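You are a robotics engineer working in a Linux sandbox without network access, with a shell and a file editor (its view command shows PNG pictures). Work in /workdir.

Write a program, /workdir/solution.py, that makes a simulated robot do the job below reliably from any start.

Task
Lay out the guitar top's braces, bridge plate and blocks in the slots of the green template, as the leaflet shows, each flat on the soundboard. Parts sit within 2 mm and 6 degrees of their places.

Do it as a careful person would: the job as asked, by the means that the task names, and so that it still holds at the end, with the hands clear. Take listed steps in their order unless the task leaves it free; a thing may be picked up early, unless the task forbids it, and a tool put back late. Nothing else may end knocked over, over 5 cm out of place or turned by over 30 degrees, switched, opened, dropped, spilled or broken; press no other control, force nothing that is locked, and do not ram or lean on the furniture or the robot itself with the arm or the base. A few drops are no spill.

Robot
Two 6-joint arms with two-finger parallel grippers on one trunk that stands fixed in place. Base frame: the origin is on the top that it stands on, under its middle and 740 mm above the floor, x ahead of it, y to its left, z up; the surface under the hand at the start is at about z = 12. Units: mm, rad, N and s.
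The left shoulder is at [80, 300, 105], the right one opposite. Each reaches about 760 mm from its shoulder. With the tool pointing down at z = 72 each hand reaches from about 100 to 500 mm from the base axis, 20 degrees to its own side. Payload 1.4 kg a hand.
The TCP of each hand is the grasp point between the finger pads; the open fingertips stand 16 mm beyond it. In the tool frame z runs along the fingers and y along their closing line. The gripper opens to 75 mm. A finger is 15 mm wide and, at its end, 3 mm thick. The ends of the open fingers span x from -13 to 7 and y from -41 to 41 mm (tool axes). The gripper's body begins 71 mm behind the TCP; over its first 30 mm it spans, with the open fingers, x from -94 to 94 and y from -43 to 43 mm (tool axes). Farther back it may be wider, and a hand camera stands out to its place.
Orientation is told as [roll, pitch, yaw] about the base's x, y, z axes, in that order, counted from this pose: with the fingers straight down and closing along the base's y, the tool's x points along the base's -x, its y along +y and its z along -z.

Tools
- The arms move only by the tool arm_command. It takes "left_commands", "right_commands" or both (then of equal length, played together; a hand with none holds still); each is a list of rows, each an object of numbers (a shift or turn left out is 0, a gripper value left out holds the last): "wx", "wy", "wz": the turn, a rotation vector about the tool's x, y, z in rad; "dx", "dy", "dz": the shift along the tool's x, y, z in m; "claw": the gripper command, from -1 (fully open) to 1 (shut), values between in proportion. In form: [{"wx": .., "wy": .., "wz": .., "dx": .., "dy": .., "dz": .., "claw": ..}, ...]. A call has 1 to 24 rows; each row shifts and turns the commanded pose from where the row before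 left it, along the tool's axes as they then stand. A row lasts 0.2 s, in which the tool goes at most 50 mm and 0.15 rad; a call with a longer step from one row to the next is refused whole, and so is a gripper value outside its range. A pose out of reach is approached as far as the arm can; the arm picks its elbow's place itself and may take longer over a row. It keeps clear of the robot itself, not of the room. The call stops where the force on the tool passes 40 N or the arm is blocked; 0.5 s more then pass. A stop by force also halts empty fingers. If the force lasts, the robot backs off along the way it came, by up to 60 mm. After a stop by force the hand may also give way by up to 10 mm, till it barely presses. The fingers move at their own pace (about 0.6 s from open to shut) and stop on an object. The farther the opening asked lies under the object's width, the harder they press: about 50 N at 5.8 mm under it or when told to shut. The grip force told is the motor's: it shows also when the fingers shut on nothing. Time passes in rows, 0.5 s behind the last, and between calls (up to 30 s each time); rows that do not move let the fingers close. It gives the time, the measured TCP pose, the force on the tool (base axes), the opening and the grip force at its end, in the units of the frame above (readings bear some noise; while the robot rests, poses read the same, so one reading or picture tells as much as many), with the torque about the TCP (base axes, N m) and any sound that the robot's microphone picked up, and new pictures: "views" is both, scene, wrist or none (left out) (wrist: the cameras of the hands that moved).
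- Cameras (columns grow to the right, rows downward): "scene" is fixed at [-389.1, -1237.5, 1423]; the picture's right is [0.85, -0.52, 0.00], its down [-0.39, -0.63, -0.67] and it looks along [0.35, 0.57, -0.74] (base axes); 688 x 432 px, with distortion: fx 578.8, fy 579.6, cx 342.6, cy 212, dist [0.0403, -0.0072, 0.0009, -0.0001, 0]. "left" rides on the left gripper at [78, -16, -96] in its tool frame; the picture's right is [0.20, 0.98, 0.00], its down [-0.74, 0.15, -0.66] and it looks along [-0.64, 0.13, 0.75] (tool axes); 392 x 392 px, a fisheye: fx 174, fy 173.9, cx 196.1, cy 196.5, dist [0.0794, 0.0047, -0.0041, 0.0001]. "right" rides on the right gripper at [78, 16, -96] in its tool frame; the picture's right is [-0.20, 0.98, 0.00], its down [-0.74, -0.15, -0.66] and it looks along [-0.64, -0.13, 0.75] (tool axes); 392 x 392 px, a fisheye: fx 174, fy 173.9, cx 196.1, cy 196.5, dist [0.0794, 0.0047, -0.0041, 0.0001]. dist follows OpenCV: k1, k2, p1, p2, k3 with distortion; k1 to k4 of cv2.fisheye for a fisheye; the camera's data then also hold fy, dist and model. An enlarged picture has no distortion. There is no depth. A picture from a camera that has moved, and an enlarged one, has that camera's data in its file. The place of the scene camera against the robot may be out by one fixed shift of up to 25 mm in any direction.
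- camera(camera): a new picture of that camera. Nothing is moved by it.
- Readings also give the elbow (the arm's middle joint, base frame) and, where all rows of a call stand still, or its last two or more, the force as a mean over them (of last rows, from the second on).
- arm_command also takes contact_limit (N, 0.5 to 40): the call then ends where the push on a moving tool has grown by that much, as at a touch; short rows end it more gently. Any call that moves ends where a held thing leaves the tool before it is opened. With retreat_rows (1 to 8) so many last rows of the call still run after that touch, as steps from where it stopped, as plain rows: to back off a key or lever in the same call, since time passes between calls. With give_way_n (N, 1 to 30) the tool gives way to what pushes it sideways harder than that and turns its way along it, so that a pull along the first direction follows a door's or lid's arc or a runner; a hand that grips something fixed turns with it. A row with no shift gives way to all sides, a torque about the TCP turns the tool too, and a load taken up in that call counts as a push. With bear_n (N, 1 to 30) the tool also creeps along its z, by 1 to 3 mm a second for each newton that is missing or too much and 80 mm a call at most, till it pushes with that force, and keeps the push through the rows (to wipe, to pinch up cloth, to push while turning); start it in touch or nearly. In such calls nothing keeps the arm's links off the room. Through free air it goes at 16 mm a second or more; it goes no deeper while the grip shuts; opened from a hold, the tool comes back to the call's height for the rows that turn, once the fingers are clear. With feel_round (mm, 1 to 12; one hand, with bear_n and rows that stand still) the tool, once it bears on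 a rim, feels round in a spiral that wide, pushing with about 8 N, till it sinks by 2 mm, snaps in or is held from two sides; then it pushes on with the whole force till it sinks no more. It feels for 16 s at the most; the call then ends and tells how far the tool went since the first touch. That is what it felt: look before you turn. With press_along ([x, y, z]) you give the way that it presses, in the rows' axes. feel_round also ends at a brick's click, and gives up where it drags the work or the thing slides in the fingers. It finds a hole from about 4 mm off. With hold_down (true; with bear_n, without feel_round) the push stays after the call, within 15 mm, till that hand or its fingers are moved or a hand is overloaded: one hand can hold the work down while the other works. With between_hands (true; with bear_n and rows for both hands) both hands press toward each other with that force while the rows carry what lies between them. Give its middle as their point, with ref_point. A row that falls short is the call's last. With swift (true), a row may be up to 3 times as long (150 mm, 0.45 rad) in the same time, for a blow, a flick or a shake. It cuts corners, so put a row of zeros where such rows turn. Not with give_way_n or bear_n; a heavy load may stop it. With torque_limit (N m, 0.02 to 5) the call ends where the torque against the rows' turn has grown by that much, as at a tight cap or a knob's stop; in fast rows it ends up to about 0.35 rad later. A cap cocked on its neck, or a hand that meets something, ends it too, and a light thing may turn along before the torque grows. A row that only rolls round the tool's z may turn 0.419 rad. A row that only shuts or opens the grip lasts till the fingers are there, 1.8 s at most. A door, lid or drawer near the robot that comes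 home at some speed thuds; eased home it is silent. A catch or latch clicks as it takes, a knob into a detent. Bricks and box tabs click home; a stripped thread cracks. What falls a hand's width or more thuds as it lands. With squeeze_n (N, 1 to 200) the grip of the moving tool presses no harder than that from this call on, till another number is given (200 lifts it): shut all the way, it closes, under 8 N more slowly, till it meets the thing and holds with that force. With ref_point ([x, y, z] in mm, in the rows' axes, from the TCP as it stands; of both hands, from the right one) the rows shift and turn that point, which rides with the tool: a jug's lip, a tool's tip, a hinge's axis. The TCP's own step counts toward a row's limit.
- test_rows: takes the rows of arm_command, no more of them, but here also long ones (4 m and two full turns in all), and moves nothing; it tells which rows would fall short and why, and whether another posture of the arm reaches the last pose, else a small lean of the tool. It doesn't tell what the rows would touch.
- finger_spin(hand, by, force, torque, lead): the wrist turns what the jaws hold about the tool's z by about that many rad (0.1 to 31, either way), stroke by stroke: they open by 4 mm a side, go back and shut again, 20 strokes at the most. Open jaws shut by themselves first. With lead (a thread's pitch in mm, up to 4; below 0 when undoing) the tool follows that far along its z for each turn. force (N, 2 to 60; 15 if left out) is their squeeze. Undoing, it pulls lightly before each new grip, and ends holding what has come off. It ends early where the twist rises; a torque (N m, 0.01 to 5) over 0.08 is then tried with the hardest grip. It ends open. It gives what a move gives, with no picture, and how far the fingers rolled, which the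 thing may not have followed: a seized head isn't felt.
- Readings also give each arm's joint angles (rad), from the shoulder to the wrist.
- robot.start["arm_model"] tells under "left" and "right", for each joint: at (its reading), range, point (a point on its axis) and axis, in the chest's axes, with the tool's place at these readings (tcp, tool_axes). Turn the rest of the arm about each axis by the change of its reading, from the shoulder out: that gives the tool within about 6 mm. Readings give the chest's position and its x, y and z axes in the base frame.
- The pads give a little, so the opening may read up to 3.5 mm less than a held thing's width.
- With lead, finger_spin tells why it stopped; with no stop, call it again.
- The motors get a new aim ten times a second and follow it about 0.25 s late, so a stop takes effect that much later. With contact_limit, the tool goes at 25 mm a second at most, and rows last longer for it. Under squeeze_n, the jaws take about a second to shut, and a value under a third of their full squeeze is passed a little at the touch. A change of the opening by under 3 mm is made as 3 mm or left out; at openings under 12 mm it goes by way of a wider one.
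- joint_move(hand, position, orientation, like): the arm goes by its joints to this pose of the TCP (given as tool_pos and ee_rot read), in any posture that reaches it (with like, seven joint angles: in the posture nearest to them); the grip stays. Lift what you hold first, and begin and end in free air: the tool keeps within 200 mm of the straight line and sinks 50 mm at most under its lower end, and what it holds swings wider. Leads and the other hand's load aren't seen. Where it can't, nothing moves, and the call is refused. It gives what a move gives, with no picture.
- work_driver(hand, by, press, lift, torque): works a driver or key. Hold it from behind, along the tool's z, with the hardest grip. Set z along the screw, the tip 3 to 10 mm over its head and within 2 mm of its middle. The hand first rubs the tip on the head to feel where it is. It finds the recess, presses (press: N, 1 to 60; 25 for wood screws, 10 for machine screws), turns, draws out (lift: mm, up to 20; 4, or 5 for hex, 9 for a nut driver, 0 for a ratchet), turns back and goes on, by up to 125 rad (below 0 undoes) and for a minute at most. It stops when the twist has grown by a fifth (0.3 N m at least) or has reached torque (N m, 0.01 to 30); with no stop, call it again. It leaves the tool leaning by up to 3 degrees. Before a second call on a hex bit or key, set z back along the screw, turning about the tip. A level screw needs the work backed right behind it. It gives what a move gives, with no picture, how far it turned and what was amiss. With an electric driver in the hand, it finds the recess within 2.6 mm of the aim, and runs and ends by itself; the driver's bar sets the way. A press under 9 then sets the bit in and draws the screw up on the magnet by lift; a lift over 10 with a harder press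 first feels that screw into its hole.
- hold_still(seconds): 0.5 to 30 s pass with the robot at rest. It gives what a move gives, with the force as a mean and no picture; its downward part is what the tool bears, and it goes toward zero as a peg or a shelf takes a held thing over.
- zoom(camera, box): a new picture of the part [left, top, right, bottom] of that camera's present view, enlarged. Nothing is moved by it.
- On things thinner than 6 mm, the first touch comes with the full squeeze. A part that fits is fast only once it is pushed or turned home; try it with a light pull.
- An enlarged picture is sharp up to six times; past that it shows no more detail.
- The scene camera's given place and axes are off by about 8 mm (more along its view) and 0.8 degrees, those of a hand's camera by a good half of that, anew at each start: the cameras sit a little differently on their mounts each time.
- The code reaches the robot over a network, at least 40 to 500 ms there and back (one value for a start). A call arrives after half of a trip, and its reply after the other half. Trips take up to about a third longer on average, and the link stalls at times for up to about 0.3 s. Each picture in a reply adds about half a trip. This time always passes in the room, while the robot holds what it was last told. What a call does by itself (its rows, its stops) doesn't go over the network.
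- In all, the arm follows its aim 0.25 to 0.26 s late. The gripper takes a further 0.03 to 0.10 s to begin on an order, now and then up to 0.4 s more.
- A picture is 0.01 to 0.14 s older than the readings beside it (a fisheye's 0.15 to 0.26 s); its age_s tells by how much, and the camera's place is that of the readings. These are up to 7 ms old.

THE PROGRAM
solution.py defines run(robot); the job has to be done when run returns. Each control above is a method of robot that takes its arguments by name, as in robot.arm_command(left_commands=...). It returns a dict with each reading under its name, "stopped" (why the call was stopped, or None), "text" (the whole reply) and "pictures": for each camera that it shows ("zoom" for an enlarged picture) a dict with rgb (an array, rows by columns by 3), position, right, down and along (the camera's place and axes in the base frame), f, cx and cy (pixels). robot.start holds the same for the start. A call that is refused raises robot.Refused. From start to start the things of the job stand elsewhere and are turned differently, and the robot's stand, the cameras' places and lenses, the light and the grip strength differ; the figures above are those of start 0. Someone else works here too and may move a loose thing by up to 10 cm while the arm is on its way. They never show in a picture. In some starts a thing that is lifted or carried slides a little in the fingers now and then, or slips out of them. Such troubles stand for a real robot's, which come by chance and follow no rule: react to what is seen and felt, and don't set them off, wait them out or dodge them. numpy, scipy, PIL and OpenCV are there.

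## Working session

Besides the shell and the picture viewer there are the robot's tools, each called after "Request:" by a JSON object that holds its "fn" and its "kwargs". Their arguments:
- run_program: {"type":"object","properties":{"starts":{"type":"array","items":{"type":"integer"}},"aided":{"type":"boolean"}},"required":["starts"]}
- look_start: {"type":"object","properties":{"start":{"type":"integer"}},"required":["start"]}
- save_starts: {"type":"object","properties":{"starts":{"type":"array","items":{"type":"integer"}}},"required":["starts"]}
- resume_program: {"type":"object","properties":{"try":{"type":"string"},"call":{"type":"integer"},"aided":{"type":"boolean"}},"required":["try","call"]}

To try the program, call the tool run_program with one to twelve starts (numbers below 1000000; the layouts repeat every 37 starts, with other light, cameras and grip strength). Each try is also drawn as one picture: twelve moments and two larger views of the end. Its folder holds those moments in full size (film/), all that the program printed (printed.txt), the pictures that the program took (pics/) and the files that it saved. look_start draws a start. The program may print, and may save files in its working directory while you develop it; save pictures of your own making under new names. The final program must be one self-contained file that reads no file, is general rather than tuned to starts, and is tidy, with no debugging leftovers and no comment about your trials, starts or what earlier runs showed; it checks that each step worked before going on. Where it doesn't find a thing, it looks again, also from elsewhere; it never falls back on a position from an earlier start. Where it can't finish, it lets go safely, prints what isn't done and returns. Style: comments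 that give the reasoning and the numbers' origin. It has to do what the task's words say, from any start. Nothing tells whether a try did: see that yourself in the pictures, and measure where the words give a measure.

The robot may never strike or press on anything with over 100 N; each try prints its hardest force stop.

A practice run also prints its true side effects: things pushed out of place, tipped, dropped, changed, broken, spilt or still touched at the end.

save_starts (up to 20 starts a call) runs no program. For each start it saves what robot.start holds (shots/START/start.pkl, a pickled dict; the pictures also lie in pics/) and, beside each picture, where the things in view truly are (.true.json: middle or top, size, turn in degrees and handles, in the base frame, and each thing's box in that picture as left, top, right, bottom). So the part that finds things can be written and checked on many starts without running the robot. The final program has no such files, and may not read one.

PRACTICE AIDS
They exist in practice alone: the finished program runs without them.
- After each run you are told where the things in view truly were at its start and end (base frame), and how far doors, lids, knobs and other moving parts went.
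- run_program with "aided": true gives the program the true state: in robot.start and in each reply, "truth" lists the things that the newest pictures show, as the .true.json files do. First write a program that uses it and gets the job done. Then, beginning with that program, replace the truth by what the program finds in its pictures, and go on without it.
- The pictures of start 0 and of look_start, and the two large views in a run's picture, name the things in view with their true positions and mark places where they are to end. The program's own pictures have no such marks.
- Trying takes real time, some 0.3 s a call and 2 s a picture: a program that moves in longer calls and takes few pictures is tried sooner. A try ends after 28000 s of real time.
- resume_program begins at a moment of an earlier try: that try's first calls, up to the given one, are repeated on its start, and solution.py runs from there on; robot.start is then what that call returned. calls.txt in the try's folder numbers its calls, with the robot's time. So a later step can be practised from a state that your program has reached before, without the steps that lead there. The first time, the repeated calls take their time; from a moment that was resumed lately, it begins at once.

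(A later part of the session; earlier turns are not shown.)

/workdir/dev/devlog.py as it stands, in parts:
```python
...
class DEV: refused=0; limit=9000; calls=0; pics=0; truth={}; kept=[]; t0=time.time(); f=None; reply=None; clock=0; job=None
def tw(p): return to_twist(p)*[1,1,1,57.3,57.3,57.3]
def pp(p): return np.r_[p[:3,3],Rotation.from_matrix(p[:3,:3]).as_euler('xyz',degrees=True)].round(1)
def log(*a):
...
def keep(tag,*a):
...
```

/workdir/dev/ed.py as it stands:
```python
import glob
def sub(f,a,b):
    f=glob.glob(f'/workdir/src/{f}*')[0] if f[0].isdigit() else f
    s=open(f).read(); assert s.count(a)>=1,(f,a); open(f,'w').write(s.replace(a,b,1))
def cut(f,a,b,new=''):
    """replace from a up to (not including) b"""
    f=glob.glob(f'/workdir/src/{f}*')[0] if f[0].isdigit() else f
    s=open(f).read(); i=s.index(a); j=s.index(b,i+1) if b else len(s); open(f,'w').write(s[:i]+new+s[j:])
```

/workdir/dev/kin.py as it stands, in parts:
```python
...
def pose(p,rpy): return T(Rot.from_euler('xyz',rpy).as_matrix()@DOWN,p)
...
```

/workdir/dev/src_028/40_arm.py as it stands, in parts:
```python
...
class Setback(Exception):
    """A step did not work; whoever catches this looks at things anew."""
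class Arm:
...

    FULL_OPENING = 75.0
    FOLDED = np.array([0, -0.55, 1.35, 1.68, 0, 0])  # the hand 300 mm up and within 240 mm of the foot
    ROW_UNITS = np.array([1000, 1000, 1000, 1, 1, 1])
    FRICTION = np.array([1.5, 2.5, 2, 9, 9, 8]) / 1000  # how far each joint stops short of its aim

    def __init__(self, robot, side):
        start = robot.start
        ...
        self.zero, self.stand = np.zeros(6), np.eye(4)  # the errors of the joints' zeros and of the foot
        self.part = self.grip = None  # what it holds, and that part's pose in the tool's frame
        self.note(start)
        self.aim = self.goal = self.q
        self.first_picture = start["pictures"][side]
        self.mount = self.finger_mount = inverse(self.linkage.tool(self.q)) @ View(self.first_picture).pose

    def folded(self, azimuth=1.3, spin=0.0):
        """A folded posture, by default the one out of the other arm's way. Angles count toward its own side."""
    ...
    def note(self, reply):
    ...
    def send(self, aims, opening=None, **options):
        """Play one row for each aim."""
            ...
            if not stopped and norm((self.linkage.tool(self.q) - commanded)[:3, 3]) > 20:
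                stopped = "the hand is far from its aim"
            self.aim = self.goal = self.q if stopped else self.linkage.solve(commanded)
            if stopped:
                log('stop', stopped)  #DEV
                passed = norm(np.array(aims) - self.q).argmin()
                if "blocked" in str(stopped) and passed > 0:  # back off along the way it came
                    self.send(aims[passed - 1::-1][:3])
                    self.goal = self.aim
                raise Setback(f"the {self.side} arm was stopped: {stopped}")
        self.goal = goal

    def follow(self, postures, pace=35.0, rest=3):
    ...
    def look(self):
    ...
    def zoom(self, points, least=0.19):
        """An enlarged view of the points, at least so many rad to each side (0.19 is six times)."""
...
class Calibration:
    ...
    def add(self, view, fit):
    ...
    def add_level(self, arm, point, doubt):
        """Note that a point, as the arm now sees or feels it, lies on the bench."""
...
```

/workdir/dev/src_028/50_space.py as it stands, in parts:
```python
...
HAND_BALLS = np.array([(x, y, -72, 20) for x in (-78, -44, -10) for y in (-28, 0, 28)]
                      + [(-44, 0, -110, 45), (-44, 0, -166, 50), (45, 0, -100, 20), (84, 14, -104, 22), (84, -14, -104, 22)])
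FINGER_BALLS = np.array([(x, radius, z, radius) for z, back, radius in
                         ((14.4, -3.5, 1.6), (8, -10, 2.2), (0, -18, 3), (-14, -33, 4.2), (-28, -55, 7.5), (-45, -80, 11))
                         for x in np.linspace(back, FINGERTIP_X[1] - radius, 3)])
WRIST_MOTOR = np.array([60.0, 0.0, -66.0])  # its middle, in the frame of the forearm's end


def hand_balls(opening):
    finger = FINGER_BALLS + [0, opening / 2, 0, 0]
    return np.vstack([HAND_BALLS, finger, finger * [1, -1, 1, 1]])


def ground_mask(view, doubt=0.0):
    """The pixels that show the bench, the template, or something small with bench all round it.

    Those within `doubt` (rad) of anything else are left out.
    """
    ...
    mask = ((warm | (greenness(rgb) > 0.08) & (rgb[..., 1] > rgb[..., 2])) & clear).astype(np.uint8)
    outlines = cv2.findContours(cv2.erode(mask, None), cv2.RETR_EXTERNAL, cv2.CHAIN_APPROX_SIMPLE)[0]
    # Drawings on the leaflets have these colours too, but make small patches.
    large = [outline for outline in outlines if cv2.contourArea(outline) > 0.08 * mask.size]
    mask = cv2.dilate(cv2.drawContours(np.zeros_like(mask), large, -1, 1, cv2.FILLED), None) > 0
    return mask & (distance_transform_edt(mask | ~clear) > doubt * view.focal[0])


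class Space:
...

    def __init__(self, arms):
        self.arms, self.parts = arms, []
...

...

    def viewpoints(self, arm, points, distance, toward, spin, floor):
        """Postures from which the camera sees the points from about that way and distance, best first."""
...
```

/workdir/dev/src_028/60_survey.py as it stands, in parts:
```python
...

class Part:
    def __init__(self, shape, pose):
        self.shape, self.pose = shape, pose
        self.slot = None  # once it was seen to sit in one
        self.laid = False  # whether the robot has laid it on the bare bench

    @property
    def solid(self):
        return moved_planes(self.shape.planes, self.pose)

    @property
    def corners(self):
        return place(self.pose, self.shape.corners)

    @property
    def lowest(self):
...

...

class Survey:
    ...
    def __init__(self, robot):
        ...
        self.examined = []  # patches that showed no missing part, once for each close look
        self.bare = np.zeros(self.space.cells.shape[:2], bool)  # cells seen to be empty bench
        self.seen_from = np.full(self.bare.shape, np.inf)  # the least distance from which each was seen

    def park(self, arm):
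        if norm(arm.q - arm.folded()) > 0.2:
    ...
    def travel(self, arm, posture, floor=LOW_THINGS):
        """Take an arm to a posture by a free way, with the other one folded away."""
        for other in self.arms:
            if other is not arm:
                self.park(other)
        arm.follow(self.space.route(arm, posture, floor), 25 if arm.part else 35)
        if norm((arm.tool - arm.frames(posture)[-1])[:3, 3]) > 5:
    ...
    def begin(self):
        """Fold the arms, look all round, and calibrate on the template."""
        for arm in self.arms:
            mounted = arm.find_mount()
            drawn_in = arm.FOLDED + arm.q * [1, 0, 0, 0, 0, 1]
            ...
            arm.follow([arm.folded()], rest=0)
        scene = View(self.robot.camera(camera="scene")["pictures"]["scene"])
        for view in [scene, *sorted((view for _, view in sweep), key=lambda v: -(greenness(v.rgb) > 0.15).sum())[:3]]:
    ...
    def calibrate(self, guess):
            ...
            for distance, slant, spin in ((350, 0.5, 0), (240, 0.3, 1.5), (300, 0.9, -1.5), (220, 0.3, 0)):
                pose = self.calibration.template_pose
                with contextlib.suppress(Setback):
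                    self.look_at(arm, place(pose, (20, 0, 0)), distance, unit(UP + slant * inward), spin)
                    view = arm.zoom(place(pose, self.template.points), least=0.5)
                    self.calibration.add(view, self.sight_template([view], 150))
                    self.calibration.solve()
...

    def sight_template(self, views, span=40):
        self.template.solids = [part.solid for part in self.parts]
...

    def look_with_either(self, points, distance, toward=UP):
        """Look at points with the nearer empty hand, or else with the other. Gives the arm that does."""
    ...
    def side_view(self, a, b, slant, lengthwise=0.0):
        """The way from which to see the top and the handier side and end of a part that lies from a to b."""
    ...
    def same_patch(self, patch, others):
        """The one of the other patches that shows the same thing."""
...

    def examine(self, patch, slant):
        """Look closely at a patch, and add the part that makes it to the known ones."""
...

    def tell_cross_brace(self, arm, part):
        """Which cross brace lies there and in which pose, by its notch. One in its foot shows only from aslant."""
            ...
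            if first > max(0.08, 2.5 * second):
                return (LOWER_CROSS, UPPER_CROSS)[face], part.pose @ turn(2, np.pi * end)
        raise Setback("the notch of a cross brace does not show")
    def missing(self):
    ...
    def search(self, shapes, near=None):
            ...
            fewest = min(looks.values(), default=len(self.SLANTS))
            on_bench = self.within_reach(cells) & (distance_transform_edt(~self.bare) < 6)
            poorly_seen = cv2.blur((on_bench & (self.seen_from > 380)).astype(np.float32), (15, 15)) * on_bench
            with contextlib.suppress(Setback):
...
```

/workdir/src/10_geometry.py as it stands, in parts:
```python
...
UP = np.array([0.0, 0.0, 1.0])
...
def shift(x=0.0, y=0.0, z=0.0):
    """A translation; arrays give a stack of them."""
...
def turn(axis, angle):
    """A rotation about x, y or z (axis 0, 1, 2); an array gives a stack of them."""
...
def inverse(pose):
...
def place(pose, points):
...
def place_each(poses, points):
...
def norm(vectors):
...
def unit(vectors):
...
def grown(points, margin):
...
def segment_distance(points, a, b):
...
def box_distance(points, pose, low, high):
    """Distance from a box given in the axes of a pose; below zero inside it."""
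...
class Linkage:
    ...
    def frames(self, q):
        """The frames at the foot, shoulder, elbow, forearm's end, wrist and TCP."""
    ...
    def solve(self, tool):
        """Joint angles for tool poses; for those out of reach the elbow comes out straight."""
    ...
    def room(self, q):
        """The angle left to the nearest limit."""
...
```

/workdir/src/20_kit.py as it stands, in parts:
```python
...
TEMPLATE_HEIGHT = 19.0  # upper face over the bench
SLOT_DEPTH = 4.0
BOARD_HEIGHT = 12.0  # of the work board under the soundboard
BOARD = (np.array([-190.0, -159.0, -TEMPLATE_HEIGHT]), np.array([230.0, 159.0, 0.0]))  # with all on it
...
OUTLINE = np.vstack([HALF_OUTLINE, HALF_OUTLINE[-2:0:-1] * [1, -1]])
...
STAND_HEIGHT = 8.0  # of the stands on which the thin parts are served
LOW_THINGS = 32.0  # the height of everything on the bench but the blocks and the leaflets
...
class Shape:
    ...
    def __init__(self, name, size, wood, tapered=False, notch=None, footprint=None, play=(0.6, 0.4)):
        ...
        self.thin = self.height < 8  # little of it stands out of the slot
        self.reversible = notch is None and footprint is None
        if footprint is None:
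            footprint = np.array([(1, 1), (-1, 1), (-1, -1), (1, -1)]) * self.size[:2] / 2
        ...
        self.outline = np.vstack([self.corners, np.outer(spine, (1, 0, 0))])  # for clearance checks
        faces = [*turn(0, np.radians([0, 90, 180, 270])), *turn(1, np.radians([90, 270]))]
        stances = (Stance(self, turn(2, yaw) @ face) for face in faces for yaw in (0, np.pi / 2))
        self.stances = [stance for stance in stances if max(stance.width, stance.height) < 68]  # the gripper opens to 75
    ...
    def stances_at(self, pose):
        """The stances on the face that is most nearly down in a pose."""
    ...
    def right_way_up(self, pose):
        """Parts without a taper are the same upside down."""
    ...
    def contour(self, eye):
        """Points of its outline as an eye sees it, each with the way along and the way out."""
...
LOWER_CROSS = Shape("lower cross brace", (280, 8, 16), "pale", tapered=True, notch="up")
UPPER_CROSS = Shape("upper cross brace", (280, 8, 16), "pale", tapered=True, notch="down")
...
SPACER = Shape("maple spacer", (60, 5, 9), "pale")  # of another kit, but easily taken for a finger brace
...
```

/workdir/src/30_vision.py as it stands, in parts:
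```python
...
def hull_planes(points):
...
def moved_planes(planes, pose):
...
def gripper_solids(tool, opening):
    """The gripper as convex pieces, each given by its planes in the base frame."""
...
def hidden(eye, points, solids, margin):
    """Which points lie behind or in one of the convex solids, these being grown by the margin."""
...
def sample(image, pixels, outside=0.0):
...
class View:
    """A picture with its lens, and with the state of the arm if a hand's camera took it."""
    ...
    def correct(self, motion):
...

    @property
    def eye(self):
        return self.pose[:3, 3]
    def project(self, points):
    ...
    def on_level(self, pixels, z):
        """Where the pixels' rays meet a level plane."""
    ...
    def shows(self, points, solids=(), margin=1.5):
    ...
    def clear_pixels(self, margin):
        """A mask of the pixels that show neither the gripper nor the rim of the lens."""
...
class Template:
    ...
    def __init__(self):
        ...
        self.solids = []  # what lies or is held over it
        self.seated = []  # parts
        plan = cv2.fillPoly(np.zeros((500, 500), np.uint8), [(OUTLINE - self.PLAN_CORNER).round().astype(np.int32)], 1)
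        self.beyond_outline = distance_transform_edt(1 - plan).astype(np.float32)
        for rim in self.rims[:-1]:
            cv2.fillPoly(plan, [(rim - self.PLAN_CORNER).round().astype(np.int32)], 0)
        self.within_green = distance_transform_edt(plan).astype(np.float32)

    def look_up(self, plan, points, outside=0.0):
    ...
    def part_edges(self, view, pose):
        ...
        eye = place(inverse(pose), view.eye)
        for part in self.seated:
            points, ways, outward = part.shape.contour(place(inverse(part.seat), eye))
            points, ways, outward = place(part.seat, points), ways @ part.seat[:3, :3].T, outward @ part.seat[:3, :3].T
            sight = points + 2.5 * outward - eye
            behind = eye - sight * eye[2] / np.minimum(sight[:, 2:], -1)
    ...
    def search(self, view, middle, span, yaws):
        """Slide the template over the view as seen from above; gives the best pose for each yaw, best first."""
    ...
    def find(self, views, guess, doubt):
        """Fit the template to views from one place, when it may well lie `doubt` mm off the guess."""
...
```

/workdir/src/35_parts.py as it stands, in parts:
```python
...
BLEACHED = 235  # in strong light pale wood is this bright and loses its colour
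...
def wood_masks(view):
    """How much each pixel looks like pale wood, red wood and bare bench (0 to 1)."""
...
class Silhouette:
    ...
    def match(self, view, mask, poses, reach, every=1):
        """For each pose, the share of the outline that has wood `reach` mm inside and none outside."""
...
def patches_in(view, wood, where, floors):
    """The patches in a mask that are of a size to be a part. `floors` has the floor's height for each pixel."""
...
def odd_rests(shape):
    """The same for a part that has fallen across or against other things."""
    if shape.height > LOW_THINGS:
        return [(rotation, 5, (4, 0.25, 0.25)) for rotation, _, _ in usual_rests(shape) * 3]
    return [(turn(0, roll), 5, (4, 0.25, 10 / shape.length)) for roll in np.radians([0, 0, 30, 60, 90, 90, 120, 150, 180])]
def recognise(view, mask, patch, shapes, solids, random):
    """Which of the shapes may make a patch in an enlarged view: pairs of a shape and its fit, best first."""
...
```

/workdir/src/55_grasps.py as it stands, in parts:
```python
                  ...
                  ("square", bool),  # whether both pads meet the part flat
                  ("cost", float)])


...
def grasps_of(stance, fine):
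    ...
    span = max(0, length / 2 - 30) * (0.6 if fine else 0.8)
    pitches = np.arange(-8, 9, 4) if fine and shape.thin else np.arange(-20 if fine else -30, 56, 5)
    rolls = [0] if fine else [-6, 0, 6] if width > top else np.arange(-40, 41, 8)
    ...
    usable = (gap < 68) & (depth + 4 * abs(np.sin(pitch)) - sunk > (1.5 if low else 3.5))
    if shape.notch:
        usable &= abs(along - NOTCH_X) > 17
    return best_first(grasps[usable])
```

View /workdir/view/a.png

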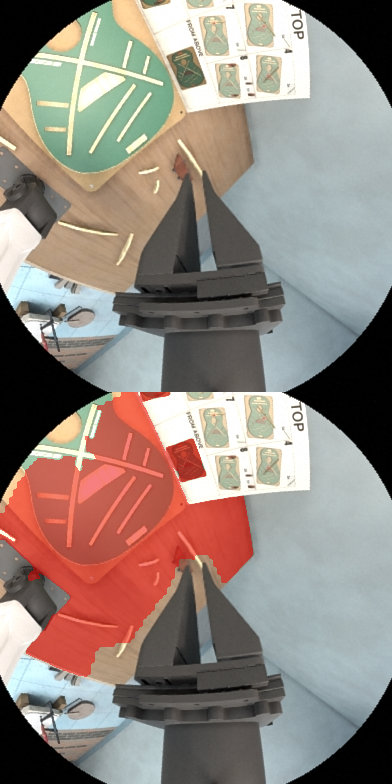

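```bash
cd /workdir/dev && cat > t30.py <<'E'
import glob,re,numpy as np
first=[];thin=[]
for p in sorted(glob.glob('/workdir/runs/02[78]_*/log.txt')):
    L=[l for l in open(p) if re.match(r'\[\d+\] (plan|track|floor at|shut|SETB)',l)]
    for i,l in enumerate(L[:-1]):
        if '] plan' in l and '] track' in L[i+1]:
            m=re.match(r'\[(\d+)\] track ([a-z ]+) ([\d.]+) (\d+)',L[i+1]); first.append((float(m[3]),p.split('/')[3][4:],m[1],m[2][:9]))
        if 'floor at' in l and '8.0' in l.split('part')[1].split('[')[1]:
            m=re.match(r'\[(\d+)\] floor at (\S+) part (\S+)',l); n=re.search(r'track ([a-z]+)',L[i-1])[1]; thin.append(f"{n[0]} {m[2]}/{m[3]}/{L[i+1].split()[2]}")
first.sort(); print(len(first),first[:26]); print('; '.join(sorted(thin)))
E
python t30.py
```

```text
421 [(0.0, 'start1', '458', 'short fin'), (0.0, 'start16', '1169', 'short fin'), (0.0, 'start17', '447', 'short fin'), (0.0, 'start2', '446', 'long fing'), (0.16, 'start10', '1247', 'end block'), (0.47, 'start9', '130', 'flat brac'), (0.5, 'start2', '213', 'flat brac'), (0.55, 'start16', '294', 'bridge pl'), (0.74, 'start1', '412', 'long fing'), (0.76, 'start33', '134', 'flat brac'), (0.77, 'start23', '705', 'short ton'), (0.81, 'start2', '246', 'flat brac'), (0.81, 'start2', '723', 'short fin'), (0.82, 'start15', '694', 'short ton'), (0.84, 'start2', '335', 'lower cro'), (0.85, 'start10', '1135', 'neck bloc'), (0.85, 'start20', '386', 'lower cro'), (0.86, 'start23', '139', 'flat brac'), (0.86, 'start8', '373', 'upper cro'), (0.86, 'start9', '485', 'long fing'), (0.86, 'start9', '516', 'long fing'), (0.87, 'start14', '313', 'upper cro'), (0.87, 'start16', '566', 'lower cro'), (0.87, 'start2', '759', 'short fin'), (0.87, 'start20', '912', 'short fin'), (0.87, 'start6', '512', 'short fin')]
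b 0.97/9.1/44.0; b 1.04/9.03/32.8; b 1.1/9.18/33.0; b 1.11/9.17/43.6; b 1.13/9.18/32.8; b 1.3/9.3/32.8; b 1.32/10.24/43.8; b 1.48/9.17/32.9; b 1.55/8.95/43.8; b 1.84/8.51/32.6; b 1.96/10.38/32.9; b 2.01/9.73/32.8; b 2.12/9.88/32.8; b 7.11/9.15/32.9; b 7.32/8.66/32.7; b 8.26/9.28/44.0; b 8.71/9.5/32.6; b 9.06/8.69/32.6; b 9.08/8.8/32.5; b 9.15/9.97/32.8; f -0.42/7.51/13.8; f 0.73/-0.91/13.6; f 0.95/0.32/14.0; f 1.29/0.2/13.9; f 1.35/1.12/14.0; f 1.61/1.17/13.9; f 1.67/-0.21/13.9; f 1.94/0.35/14.0; f 11.49/2.39/something; f 2.13/1.39/13.7; f 2.24/6.42/13.9; f 2.6/2.1/13.9; f 2.63/0.98/13.9; f 2.85/6.14/14.0; f 2.95/-0.01/13.8; f 3.17/7.8/13.9; f 4.89/2.88/0.0; f 8.84/-0.21/something; f 9.32/1.92/something; f 9.41/6.36/13.6
```

```bash
cd /workdir && PYTHONPATH=dev python - <<'E'
from ed import *
# kit
sub('20',"""        faces = [*turn(0, np.radians([0, 90, 180, 270])), *turn(1, np.radians([90, 270]))]
""","""        faces = [*turn(0, np.radians([0, 90, 180, 270])), *turn(1, np.radians([] if tapered else [90, 270]))]
""")
sub('20',"""        self.reversible = notch is None and footprint is None
""","""        self.tall = self.height > LOW_THINGS
        self.reversible = notch is None and footprint is None
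        # Its square corners, by end and side: one of these leads the way into its slot.
        self.leads = list(itertools.product((1, -1), (-1, 1) if footprint is None else (-1,)))
""")
sub('35',"    if shape.height > LOW_THINGS:\n        return [(rotation, 5","    if shape.tall:\n        return [(rotation, 5")
sub('35',"                if shape.height > LOW_THINGS:","                if shape.tall:")
# vision
sub('30',"""        self.seated = []  # parts
        plan = cv2.fillPoly(np.zeros((500, 500), np.uint8), [(OUTLINE - self.PLAN_CORNER).round().astype(np.int32)], 1)
        self.beyond_outline = distance_transform_edt(1 - plan).astype(np.float32)
        for rim in self.rims[:-1]:
            cv2.fillPoly(plan, [(rim - self.PLAN_CORNER).round().astype(np.int32)], 0)
        self.within_green = distance_transform_edt(plan).astype(np.float32)
""","""        self.filled = []  # slots
        *slots, hole, sheet = (cv2.fillPoly(np.zeros((500, 500), np.uint8), [(rim - self.PLAN_CORNER).round().astype(np.int32)], 1) > 0
                               for rim in self.rims)
        sheet &= ~hole
        self.beyond_outline = (distance_transform_edt(~sheet) - distance_transform_edt(sheet)).astype(np.float32)
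        self.within_green = distance_transform_edt(sheet & ~np.any(slots, 0)).astype(np.float32)
""")
sub('30',"""        for part in self.seated:
            points, ways, outward = part.shape.contour(place(inverse(part.seat), eye))
            points, ways, outward = place(part.seat, points), ways @ part.seat[:3, :3].T, outward @ part.seat[:3, :3].T
""","""        for slot in self.filled:
            points, ways, outward = slot.shape.contour(place(inverse(slot.seat), eye))
            points, ways, outward = place(slot.seat, points), ways @ slot.seat[:3, :3].T, outward @ slot.seat[:3, :3].T
""")
# arm
sub('40',"""    ROW_UNITS =""","""    LEVERS = np.array([450, 450, 350, 260, 200, 160])  # about the hand's way for each rad of a joint
    ROW_UNITS =""")
sub('40',"""        self.note(start)
        self.aim = self.goal = self.q
""","""        self.bumps = []  # postures that it has failed to reach
        self.note(start)
        self.aim = self.goal = self.q
""")
sub('40',"""                passed = norm(np.array(aims) - self.q).argmin()
                if "blocked" in str(stopped) and passed > 0:  # back off along the way it came
                    self.send(aims[passed - 1::-1][:3])
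                    self.goal = self.aim
                raise Setback(f"the {self.side} arm was stopped: {stopped}")
        self.goal = goal
""","""                self.give_up(np.array(aims), str(stopped))
        self.goal = goal

    def give_up(self, aims, reason):
        \"\"\"After a stop, note what it tells. If the arm has met something, back off along the way it came.\"\"\"
        if "left the tool" in reason:
            self.part = self.grip = None
        elif "blocked" in reason or "body" in reason or "force" in reason:
            passed = norm(aims - self.q).argmin()
            self.bumps += [self.q, aims[min(passed + 2, len(aims) - 1)]]
            if passed > 0:
                self.send(aims[passed - 1::-1][:3])
                self.goal = self.aim
        raise Setback(f"the {self.side} arm was stopped: {reason}")
""")
# grasps
sub('55',"np.arange(-20 if fine else -30, 56, 5)","np.arange(-20, 36, 5) if fine else np.arange(-30, 56, 5)")
sub('55',"""                  ("cost", float)])
""","""                  ("cost", float)])  # for leaning, and for gripping off the middle
""")
# space
cut('50',"WRIST_MOTOR =","\n\n\ndef hand_balls","WRIST_MOTOR = np.array([55.0, 0.0, -66.0])  # its middle, in the frame of the forearm's end")
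sub('50',"cv2.findContours(cv2.erode(mask, None), ","cv2.findContours(cv2.erode(mask, None, iterations=2), ")
sub('50',"cv2.FILLED), None) > 0","cv2.FILLED), None, iterations=2) > 0")
cut('50',"    def __init__(self, arms):","    def viewpoints",'''    LEAFLET_WIDTH, LEAFLET_SLOPE = 430.0, 2.75  # it leans back by 25 degrees; this slope allows for 20

    def __init__(self, arms):
        self.arms, self.parts = arms, []
        self.template_pose = None
        self.cells = self.CORNER + self.CELL * np.stack([*np.mgrid[:126, :231], np.zeros((126, 231))], -1)
        self.levels = np.arange(0, 641, self.LAYER)
        self.bare = np.zeros(self.cells.shape[:2], bool)  # cells seen to be empty bench
        self.flat = self.bare.copy()  # cells round a part that was found, where at most its stand is
        self.random = np.random.default_rng(0)
        self.forget()

    def forget(self):
        self.free_from = np.full(self.bare.shape, np.inf)
        for arm in self.arms:
            self.free_from[norm(self.cells - arm.linkage.foot) < self.FOLD_RADIUS] = self.FOLD_HEIGHT
        # The robot's base has its own model, and behind it there is only the open room.
        self.free_from[(self.distance_to_base(self.cells) < 40) | (self.cells[..., 0] < 0)] = 0

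    def carve(self, view, doubt=0.0):
        mask = ground_mask(view, doubt).astype(np.float32)
        for z in self.levels[self.levels < view.eye[2] - 30]:
            points = self.cells + z * UP
            steep = norm(points - view.eye) < 2.6 * (view.eye[2] - z)  # flat lines magnify any error
            self.free_from[(self.free_from > z) & steep & (sample(mask, view.project(points)) > 0.9)] = z

    def allow_for_leaflet(self, tops):
        """Look for the leaflet's footprint beside the work board. It leans away, which leaves room over its foot."""
        x, y, _ = np.moveaxis(place(inverse(self.template_pose), self.cells), -1, 0)
        strip = (abs(x) < 450) & (abs(abs(y) - BOARD[1][1] - 65) < 65)
        x, y, unseen = x[strip], y[strip], np.where(tops[strip] > 0, 1, -1)

        def footprint(side, middle, foot):
            return (abs(x - middle) < self.LEAFLET_WIDTH / 2) & (side * y > foot)

        side, middle, foot = max(itertools.product((-1, 1), range(-150, 200, 5), range(160, 240, 4)),
                                 key=lambda guess: unseen[footprint(*guess)].sum())
        inside = footprint(side, middle, foot)
        if unseen[inside].mean() > 0 > unseen[(side * y > foot) & ~inside].mean():
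            tops[strip] = np.where(inside, (side * y - foot + 15) * self.LEAFLET_SLOPE, tops[strip])

    def refresh(self, template_pose=None):
        """Work out, from what has been seen, the distances from tall things and the heights of low ones."""
        self.template_pose = template_pose
        tops = np.where(self.free_from > 40, self.free_from, 0)
        heights = np.select([self.bare, self.flat], [0, STAND_HEIGHT], LOW_THINGS)
        if template_pose is not None:
            board = self.distance_to_board(self.cells)
            heights[board < 15], tops[board < 0] = TEMPLATE_HEIGHT, 0
            self.allow_for_leaflet(tops)
        self.heights = cv2.dilate(heights, None, iterations=2)  # the highest within the radius of a hand's ball
        self.distances = distance_transform_edt(self.levels >= tops[..., None], (self.CELL, self.CELL, self.LAYER)) - self.CELL / 2

    def look_up(self, plan, points):
        index = (points - self.CORNER) / (self.CELL, self.CELL, self.LAYER)
        return map_coordinates(plan, np.moveaxis(index, -1, 0)[:plan.ndim], order=1, mode="nearest")

    def distance_to_board(self, points):
        """As seen from above."""
        return box_distance(points * [1, 1, 0] + 10 * UP, self.template_pose, *BOARD)

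    def distance_to_base(self, points):
        """From the mast and the arms' feet with their plates, less the gap that the robot keeps from them."""
        distances = [box_distance(points, np.eye(4), (-300, -45, 0), (45, 45, 900)) - 5]
        for foot in (arm.linkage.foot for arm in self.arms):
            distances += [segment_distance(points, foot, foot + 105 * UP) - 66,
                          box_distance(points, shift(*foot), (-37, -101, 0), (37, 101, 22)) - 22]
        return np.minimum.reduce(distances)

    @staticmethod
    def distance_to_arm(points, arm):
        """From the other arm, which is always folded away first unless it holds out a part."""
        links = arm.frames(arm.q if arm.part else arm.folded())[1:]
        joints = [pose[:3, 3] for pose in (links[:-1] if arm.part else [*links, links[-1] @ arm.mount])]
        distances = [segment_distance(points, a, b) - 85 for a, b in zip(joints, joints[1:])]
        if arm.part:
            distances += [norm(points - place(arm.tool, ball[:3])) - ball[3] for ball in hand_balls(arm.opening)]
        return np.minimum.reduce(distances)

    def distance_to_parts(self, points, but=None):
        distance = np.full(points.shape[:-1], 1e3)
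        for part in self.parts:
            if part is not but:
                half = part.shape.size / 2
                distance = np.minimum(distance, box_distance(points, part.pose, half * [-1, -1, 0], half * [1, 1, 2]))
        return distance

    def clearance(self, arm, postures, opening, part=None, grip=None, floor=LOW_THINGS):
        """For each posture, the least gap between the arm, with its load, and anything but that part.

        Without a floor, the fingers and the load may touch the low things on the bench.
        """
        _, shoulder, elbow, forearm, _, tool = arm.frames(postures)
        motor = place_each(forearm, WRIST_MOTOR[None])
        shoulder, elbow, forearm = (pose[:, None, :3, 3] for pose in (shoulder, elbow, forearm))
        balls = hand_balls(opening)
        if grip is not None:
            balls = np.vstack([balls, np.pad(place(grip, part.shape.outline), ((0, 0), (0, 1)))])
        links = elbow + (forearm - elbow) * np.linspace(0, 1, 5)[:, None]
        points = np.concatenate([links, motor, place_each(tool, balls[:, :3])], 1)
        radii = np.r_[45, 45, 45, 45, 50, 43, balls[:, 3]]
        on_hand, bulky = np.arange(len(radii)) > 5, radii > 15
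        low = np.minimum(self.distance_to_parts(points, part), np.where(bulky, points[..., 2] - self.look_up(self.heights, points), np.inf))
        gaps = [self.look_up(self.distances, points), self.distance_to_base(points),
                *(self.distance_to_arm(points, other) for other in self.arms if other is not arm),
                np.where(on_hand, segment_distance(points, shoulder, elbow) - 59, np.inf), np.where(bulky, low, np.inf)]
        if floor is not None:
            # The board counts as lower than it is, so that the fingers can take things that lie on it.
            board = np.inf if self.template_pose is None else box_distance(points + 12 * UP, self.template_pose, *BOARD)
            gaps += [low, np.minimum(points[..., 2] - floor, board)]
        return (np.minimum.reduce(gaps) - radii).min(1)

    def feasible(self, arm, tools, opening, part, floor=-5.0, gap=2.0):
        """Which stacks of tool poses (poses by ways) the arm can take without meeting anything but that part."""
        postures = arm.solve(np.array(tools))
        good = (arm.linkage.room(postures) > 0.04 + gap / 200).all(0)
        for bump in arm.bumps:
            good &= (norm((postures - bump) * arm.LEVERS) > 40).all(0)
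        for posture in postures:
            if good.any():
                good[good] = self.clearance(arm, posture[good], opening, part, floor=floor) > gap
        return good

    def route(self, arm, goal, floor=LOW_THINGS):
        """Postures that lead to the goal: the shortest free way through a net of random ones."""
        def clearance(postures):
            return np.minimum.reduce([self.clearance(arm, postures, arm.opening, arm.part, arm.grip, floor),
                                      *(norm((postures - bump) * arm.LEVERS) - 25 for bump in arm.bumps)])

        ends = np.array([arm.q, goal])
        for count, scatter in ((0, 0), (200, 0.12), (500, 0.3), (1000, 0.6)):
            mixes = self.random.uniform(size=(count, 1)) + self.random.normal(0, scatter, (count, 4))[:, [0, 1, 1, 1, 2, 3]]
            nodes = ends[0] + np.clip(mixes, 0, 1) * (ends[1] - ends[0])
            nodes += self.random.normal(0, scatter, (count, 6)) * [0.3, 1, 1, 0.6, 0.3, 0.6]
            nodes = np.vstack([ends, nodes[arm.linkage.room(nodes) > 0.06]])
            margins = np.minimum(clearance(nodes) - 1, 12)
            usable = np.r_[0, 1, 2 + np.flatnonzero(margins[2:] == 12)[:70]]
            nodes, margins = nodes[usable], margins[usable]
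            swing = norm((nodes[:, None] - nodes) * arm.LEVERS)
            height = arm.linkage.tool(nodes)[:, 2, 3]
            cost = (swing + 20) * (1 + (height[:, None] + height) / (200 if arm.part else 2000))  # a load stays low
            free = set()
            for _ in range(250):
                previous, way = dijkstra(cost, indices=1, return_predecessors=True)[1], [0]
                if previous[0] < 0:
                    break
                while way[-1] != 1:
                    a, b = way[-1], previous[way[-1]]
                    steps = int(swing[a, b] / 12) + 2
                    if (a, b) not in free:
                        if (clearance(np.linspace(nodes[a], nodes[b], steps)) < np.linspace(margins[a], margins[b], steps)).any():
                            cost[a, b] = cost[b, a] = np.inf
                            break
                        free.add((a, b))
                    way.append(b)
                else:
                    return nodes[way[1:]]
        raise Setback(f"no free way for the {arm.side} arm")

''')
sub('50',"""takes

    LEAFLET""","""takes
    LEAFLET""")
E
sed -n 28,45p src/50*
```

```text
    mask = ((warm | (greenness(rgb) > 0.08) & (rgb[..., 1] > rgb[..., 2])) & clear).astype(np.uint8)
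    outlines = cv2.findContours(cv2.erode(mask, None, iterations=2), cv2.RETR_EXTERNAL, cv2.CHAIN_APPROX_SIMPLE)[0]
    # Drawings on the leaflets have these colours too, but make small patches.
    large = [outline for outline in outlines if cv2.contourArea(outline) > 0.08 * mask.size]
    mask = cv2.dilate(cv2.drawContours(np.zeros_like(mask), large, -1, 1, cv2.FILLED), None, iterations=2) > 0
    return mask & (distance_transform_edt(mask | ~clear) > doubt * view.focal[0])


class Space:
    """What the arms must keep clear of: the robot, the parts, and all that was not seen to be free.

    A line of sight that ends on the bench runs through free air, and nothing hangs over the bench.
    So each cell of a plan keeps the lowest height at which such a line has crossed it.
    """

    CELL, LAYER = 10.0, 20.0
    CORNER = np.array([-300.0, -1150.0, 0.0])
    FOLD_RADIUS, FOLD_HEIGHT = 265.0, 240.0  # the room round and over its foot that a folded arm takes
```

```bash
cd /workdir && PYTHONPATH=dev python - <<'E'
from ed import *
cut('50',"def hand_balls","\n\ndef ground_mask",'''def hand_balls(opening):
    """All balls of a hand; an array of openings gives a stack of them."""
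    sides = np.repeat([0, 1, -1], [len(HAND_BALLS), len(FINGER_BALLS), len(FINGER_BALLS)])
    return (np.vstack([HAND_BALLS, FINGER_BALLS, FINGER_BALLS * [1, -1, 1, 1]])
            + np.multiply.outer(opening, np.outer(sides, (0, 0.5, 0, 0))))
''')
sub('50',"""place_each(tool, balls[:, :3])], 1)
        radii = np.r_[45, 45, 45, 45, 50, 43, balls[:, 3]]
""","""place_each(tool, balls[..., :3])], 1)
        radii = np.r_[45, 45, 45, 45, 50, 43, np.atleast_2d(balls[..., 3])[0]]
""")
sub('50',"""    def feasible(self, arm, tools, opening, part,""","""    def feasible(self, arm, tools, openings, part,""")
sub('50',"posture[good], opening, part, floor=floor)","posture[good], openings[good], part, floor=floor)")
sub('55',"""    if shape.notch:
        usable &=""","""    if stance.across[2]:  # on its side, only the middle of a tapered part has parallel flanks
        usable &= abs(along) < length / 2 - shape.taper + 8
    if shape.notch:
        usable &=""")
sub('40',"""        self.part = self.grip = None  # what it holds, and that part's pose in the tool's frame
""","""        self.part = self.grip = None  # what it holds, and that part's pose in the tool's frame
        self.stance = None  # in which it took that part
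""")
sub('40',"""                stopped = "the hand is far from its aim"
""","""                stopped = "the hand is far from its aim"
            if self.part is not None and self.opening < self.stance.width - 4:
                stopped = "the part has left the tool"
""")
cut('60',"class Part:","    @property\n    def solid",'''class Part:
    def __init__(self, shape, pose, served=False):
        self.shape, self.pose = shape, shape.right_way_up(pose)
        self.served = served  # whether it may lie on or against a stand
        self.slot = None  # once it was seen to sit in one

    @property
    def stances(self):
        return self.shape.stances_at(self.pose)

    @property
    def level(self):
        return abs(self.pose[2, :3]).max() > np.cos(0.06)

''')
cut('60',"        self.bare = np.zeros(self.space","    def park",'''        self.seen_from = np.full(self.space.bare.shape, np.inf)  # the least distance from which each cell was seen
        self.spilt = False  # whether a part may have come to lie on the work board

    @property
    def template_pose(self):
        return self.calibration.template_pose

    def other(self, arm):
        return self.arms[arm is self.arms[0]]

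''')
sub('60','''with the other one folded away."""
        for other in self.arms:
            if other is not arm:
                self.park(other)
''','''with the other one folded away unless it holds out a part."""
        if self.other(arm).part is None:
            self.park(self.other(arm))
''')
sub('60','''calibrate on the template."""
''','''calibrate on the template."""
        if self.calibration: return  #DEV
''')
sub('60',"""        scene = View(self.robot""","""        self.space.refresh()
        scene = View(self.robot""")
sub('60',"""                pose = self.calibration.template_pose
""","""                pose = self.template_pose
""")
sub('60',"self.sight_template([view], 150)","self.sight_template([view], 45)")
cut('60',"    def sight_template","    def look_with_either",'''    def sight_template(self, views, doubt=5):
        self.template.solids = [part.solid for part in self.parts]
        self.template.filled = [part.slot for part in self.parts if part.slot]
        fit = self.template.find(views, self.template_pose, doubt)
        keep('sight', views, fit)  #DEV
        log('sight', views[0].side, fit.share, fit.count, tw(inverse(self.template_pose) @ fit.pose))  #DEV
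        if fit.share < 0.6 or fit.count < 50:
            raise Setback("the template does not show")
        return fit

    def pin(self, views):
        """Correct views from one place so that they show the template just where it is known to be."""
        motion = self.template_pose @ inverse(self.sight_template(views).pose)
        for view in views:
            view.correct(motion)

    def floor_under(self, points, margin=0.0):
        """The height of the bench, or of the work board or the template for points within `margin` mm of these."""
        beyond = self.template.look_up(self.template.beyond_outline, place(inverse(self.template_pose), points), 1e3)
        return np.select([beyond < margin, self.space.distance_to_board(points) < margin], [TEMPLATE_HEIGHT, BOARD_HEIGHT])

    def within_reach(self, points):
        return (np.min([norm(points - arm.linkage.foot) for arm in self.arms], 0) < 760) & (points[..., 0] > -30)

    def solids(self, but=None):
        """What may hide a part: the other parts, the hand that holds it, the work board and the soundboard."""
        board = [(x, y, z) for x, y in itertools.product(*np.transpose(BOARD)[:2]) for z in (0, BOARD_HEIGHT)]
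        sheet = [(x, y, z) for x, y in OUTLINE[::4] for z in (0, TEMPLATE_HEIGHT - SLOT_DEPTH - 1.5)]
        under = self.template_pose @ shift(z=-TEMPLATE_HEIGHT)
        return ([part.solid for part in self.parts if part is not but]
                + [solid for arm in self.arms if arm.part for solid in gripper_solids(arm.tool, arm.opening)]
                + [moved_planes(hull_planes(points), under) for points in (board, sheet)])

    def wood_in(self, view, where=True):
        """A view's wood masks, and the patches in it that belong to no known part.

        The work board has wood colours of its own, so only a view that is pinned to it is searched there.
        """
        masks, pinned = wood_masks(view), view.correction is not None
        pixels = np.stack(np.meshgrid(*map(np.arange, view.size)), -1)
        bottom, middle, top = (view.on_level(pixels, z) for z in (0, BOARD_HEIGHT, TEMPLATE_HEIGHT))
        floors = np.where(self.floor_under(top, 3) == TEMPLATE_HEIGHT, TEMPLATE_HEIGHT, self.floor_under(middle, 3))
        plain = where & (floors == 0) & (self.floor_under(bottom, 3) == 0)  # where no wood is to be expected
        if pinned:
            board = (floors == BOARD_HEIGHT) & (self.floor_under(middle, -2) == BOARD_HEIGHT) & view.clear_pixels(2)
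            if board.any():  # it has the parts' hue, but is darker
                masks["pale"][board] *= view.rgb[board, 1] > min(1.2 * np.median(view.rgb[board, 1]), BLEACHED)
            plain |= board | (self.template.look_up(self.template.within_green, place(inverse(self.template_pose), top)) > 2)
        mm_per_pixel, patches = norm(middle - view.eye) / view.focal[0], []
        for wood in ("pale", "red"):
            wooden = masks[wood] > 0.5
            new = wooden & (plain | (floors > 0) * (pinned and wood == "red"))
            for part in self.parts:
                new[new] = ~hidden(view.eye, bottom[new], [part.solid], 2 if part.slot else 4)
            seeds = distance_transform_edt(new) > np.maximum(1, 1.2 / mm_per_pixel) * (floors > 0)
            masks[wood][wooden & ~new] = 0.5
            if seeds.any():  # a patch is followed some way into the wood that belongs there, as across a slot
                near = distance_transform_edt(~seeds) * mm_per_pixel < 6
                patches += patches_in(view, wood, wooden & near & (plain | pinned), floors * pinned)
        return masks, [patch for patch in patches if self.within_reach(patch.middle)
                       and (pinned or np.median(self.space.distance_to_board(patch.points)) > 7)]

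    def take_in(self, view):
        """Note the free space, the bare bench and the wood that a wide view shows. Gives the wood's patches."""
        if self.spilt and norm(view.eye - self.template_pose[:3, 3]) < 450:
            with contextlib.suppress(Setback):
                self.pin([view])
        cells, (masks, patches) = self.space.cells, self.wood_in(view, ground_mask(view))
        distances = norm(cells - view.eye)
        better = ((distances < np.minimum(2.2 * view.eye[2], np.maximum(self.seen_from, 330)))
                  & (sample(view.clear_pixels(10).astype(np.float32), view.project(cells)) > 0.9))
        around = np.array([(x, y, 0) for x in (-3.3, 0, 3.3) for y in (-3.3, 0, 3.3)])
        if better.any():
            self.space.bare[better] = sample(masks["bench"], view.project(cells[better][:, None] + around)).min(1) > 0.5
            self.seen_from[better] = distances[better]
        self.space.carve(view)
        self.space.refresh(self.template_pose)
        self.patches += patches
        keep('take_in', view, [(p.wood, p.points) for p in patches])  #DEV
        return patches

    def explained(self, patch):
        loose = [part.solid for part in self.parts if part.slot is None]
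        return hidden(patch.eye, patch.points, loose, 6 + patch.distance / 40).mean() > 0.8

''')
cut('60',"    def examine","    def tell_cross_brace",'''    def look_closely(self, patch, slant):
        """Gives the arm that has looked at a patch, and the missing shapes that fit it, each with its fit."""
        for spare in (0, 25, 50):  # step back while the patch runs out of the picture
            a, b = patch.ends(self.random)
            ends = np.array([a, b]) + np.outer((-spare, spare), unit(b - a))
            arm = self.look_with_either(ends, 190 + 0.3 * norm(b - a) + spare, self.side_view(a, b, slant))
            overview = arm.look()
            wide = self.same_patch(patch, self.take_in(overview))
            patch.points = wide.points
            view = arm.zoom(grown(wide.points, 12))
            view.correct(overview.correction)
            if view.shows(grown(wide.ends(self.random), 6)).all():
                break
        masks, patches = self.wood_in(view)
        shapes = dict.fromkeys(LOWER_CROSS if shape.notch else shape for shape in self.missing() + [SPACER])
        return arm, recognise(view, masks[patch.wood], self.same_patch(wide, patches), shapes, self.solids(), self.random)

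    def examine(self, patch, slant):
        """Find out what makes a patch, and add it to the known parts if it is a missing one."""
        self.examined.append(patch)
        arm, found = self.look_closely(patch, slant)
        parts = [Part(shape, fit.pose) for shape, fit in found]
        if parts and parts[0].shape is not SPACER and (parts[0].pose[2, 2] < 0.85 or found[0][1].share < 0.7):
            # What seems to have toppled, or fits poorly, has to look the same from another side.
            arm, again = self.look_closely(patch, 0.0 if slant else self.SLANTS[0])
            errors = {part: fit.error + second.error for part, (_, fit) in zip(parts, found) for shape, second in again[::-1]
                      if shape is part.shape and norm(part.corners[:, None] - place(second.pose, shape.corners)).min(1).max() < 12
                      and (part.pose[:3, 2] @ second.pose[:3, 2]) ** (1 if shape.taper else 2) > 0.8}
            parts = sorted(errors, key=lambda part: errors[part] - 0.5 * part.pose[2, 2])
            log('confirmed', [(p.shape.name, round(float(errors[p]), 2), pp(p.pose)) for p in parts[:2]])  #DEV
        if not parts:
            return
        part = self.tell_cross_brace(arm, parts[0]) if parts[0].shape.notch else parts[0]
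        if part.shape is SPACER:
            self.examined += [patch] * (len(self.SLANTS) - 1)
        elif part.shape in self.missing():
            self.examined.pop()  # what is left of the patch is another thing
            self.adopt(arm, part)

    def adopt(self, arm, part):
        on_bench = not self.floor_under(part.corners).any()
        part.served = on_bench and part.shape.thin
        if on_bench and part.level and not part.served and part.lowest < 8:
            self.calibration.add_level(arm, part.middle * [1, 1, 0] + part.lowest * UP, 3)
        self.parts.append(part)
        self.space.flat |= part.shape.distance(place(inverse(part.pose), self.space.cells)) < 30
        self.space.refresh(self.template_pose)

    def lose(self, part, radius=130):
        """Forget a part, and what was seen of the bench round the place where it last was."""
        if part in self.parts:
            self.parts.remove(part)
        last, cells = shift(z=-part.lowest) @ part.pose, self.space.cells
        self.spilt |= self.space.distance_to_board(part.middle) < radius
        self.space.bare &= part.shape.distance(place(inverse(last), cells)) > 30
        self.seen_from[norm(cells - last[:3, 3]) < radius] = np.inf
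        self.examined = [patch for patch in self.examined if norm(patch.middle - last[:3, 3]) > radius + 70]
        self.patches = []

''')
sub('60',"return (LOWER_CROSS, UPPER_CROSS)[face], part.pose @ turn(2, np.pi * end)","return Part((LOWER_CROSS, UPPER_CROSS)[face], part.pose @ turn(2, np.pi * end))")
sub('60',"""            on_bench = self.within_reach(cells) & (distance_transform_edt(~self.bare) < 6)
""","""            on_bench = self.within_reach(cells) & ((distance_transform_edt(~self.space.bare) < 6) | (self.floor_under(cells) > 0))
""")
E
tail -32 src/60*; grep -n "def patches_in" -A10 dev/src_028/35*
```

```text
    def missing(self):
        shapes = [slot.shape for slot in SLOTS]
        for part in self.parts:
            shapes.remove(part.shape)
        return shapes

    def search(self, shapes, near=None):
        """Look for missing parts of these shapes: twice at each patch of wood, where the bench was seen worst, at each patch again."""
        cells = self.space.cells
        for _ in range(80):
            woods = {shape.wood for shape in self.missing() if shape in shapes}
            self.patches = [patch for patch in self.patches if not self.explained(patch)]
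            if not woods:
                break
            here = min((arm.tool[:3, 3] for arm in self.arms), key=lambda point: point[2]) if near is None else near
            looks = {patch: sum(patch.gap(other) < 15 or patch is other for other in self.examined)
                     for patch in self.patches if patch.wood in woods}
            fewest = min(looks.values(), default=len(self.SLANTS))
            on_bench = self.within_reach(cells) & ((distance_transform_edt(~self.space.bare) < 6) | (self.floor_under(cells) > 0))
            poorly_seen = cv2.blur((on_bench & (self.seen_from > 380)).astype(np.float32), (15, 15)) * on_bench
            with contextlib.suppress(Setback):
                if fewest > 1 and poorly_seen.max() > 0.04:
                    target = cells.reshape(-1, 3)[(poorly_seen / (norm(cells - here) + 200)).argmax()]
                    self.seen_from[(norm(cells - target) < 80) & (self.seen_from > 380)] = 380
                    log('explore', target)  #DEV
                    self.take_in(self.look_with_either(target[None], 260).look())
                elif fewest < len(self.SLANTS):
                    self.examine(min((patch for patch in looks if looks[patch] == fewest),
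                                     key=lambda patch: norm(patch.middle - here) + patch.distance), self.SLANTS[fewest])
                else:
                    break
        self.calibration.solve()
115:def patches_in(view, masks, where, floor=0.0):
116-    patches = []
117-    for wood in ("pale", "red"):
118-        count, labels, stats, _ = cv2.connectedComponentsWithStats(((masks[wood] > 0.5) & where).astype(np.uint8))
119-        patches += [Patch(view, wood, np.argwhere(labels == label)[:, ::-1], floor)
120-                    for label in range(1, count) if stats[label, cv2.CC_STAT_AREA] >= 8]
121-    return [patch for patch in patches if (120 if patch.wood == "pale" else 500) < patch.area < 25000]
122-
123-
124-def recognise(view, mask, patch, shapes, solids, random):
125-    """Which of the shapes makes a patch in an enlarged view, and in which pose; None if none does."""
```

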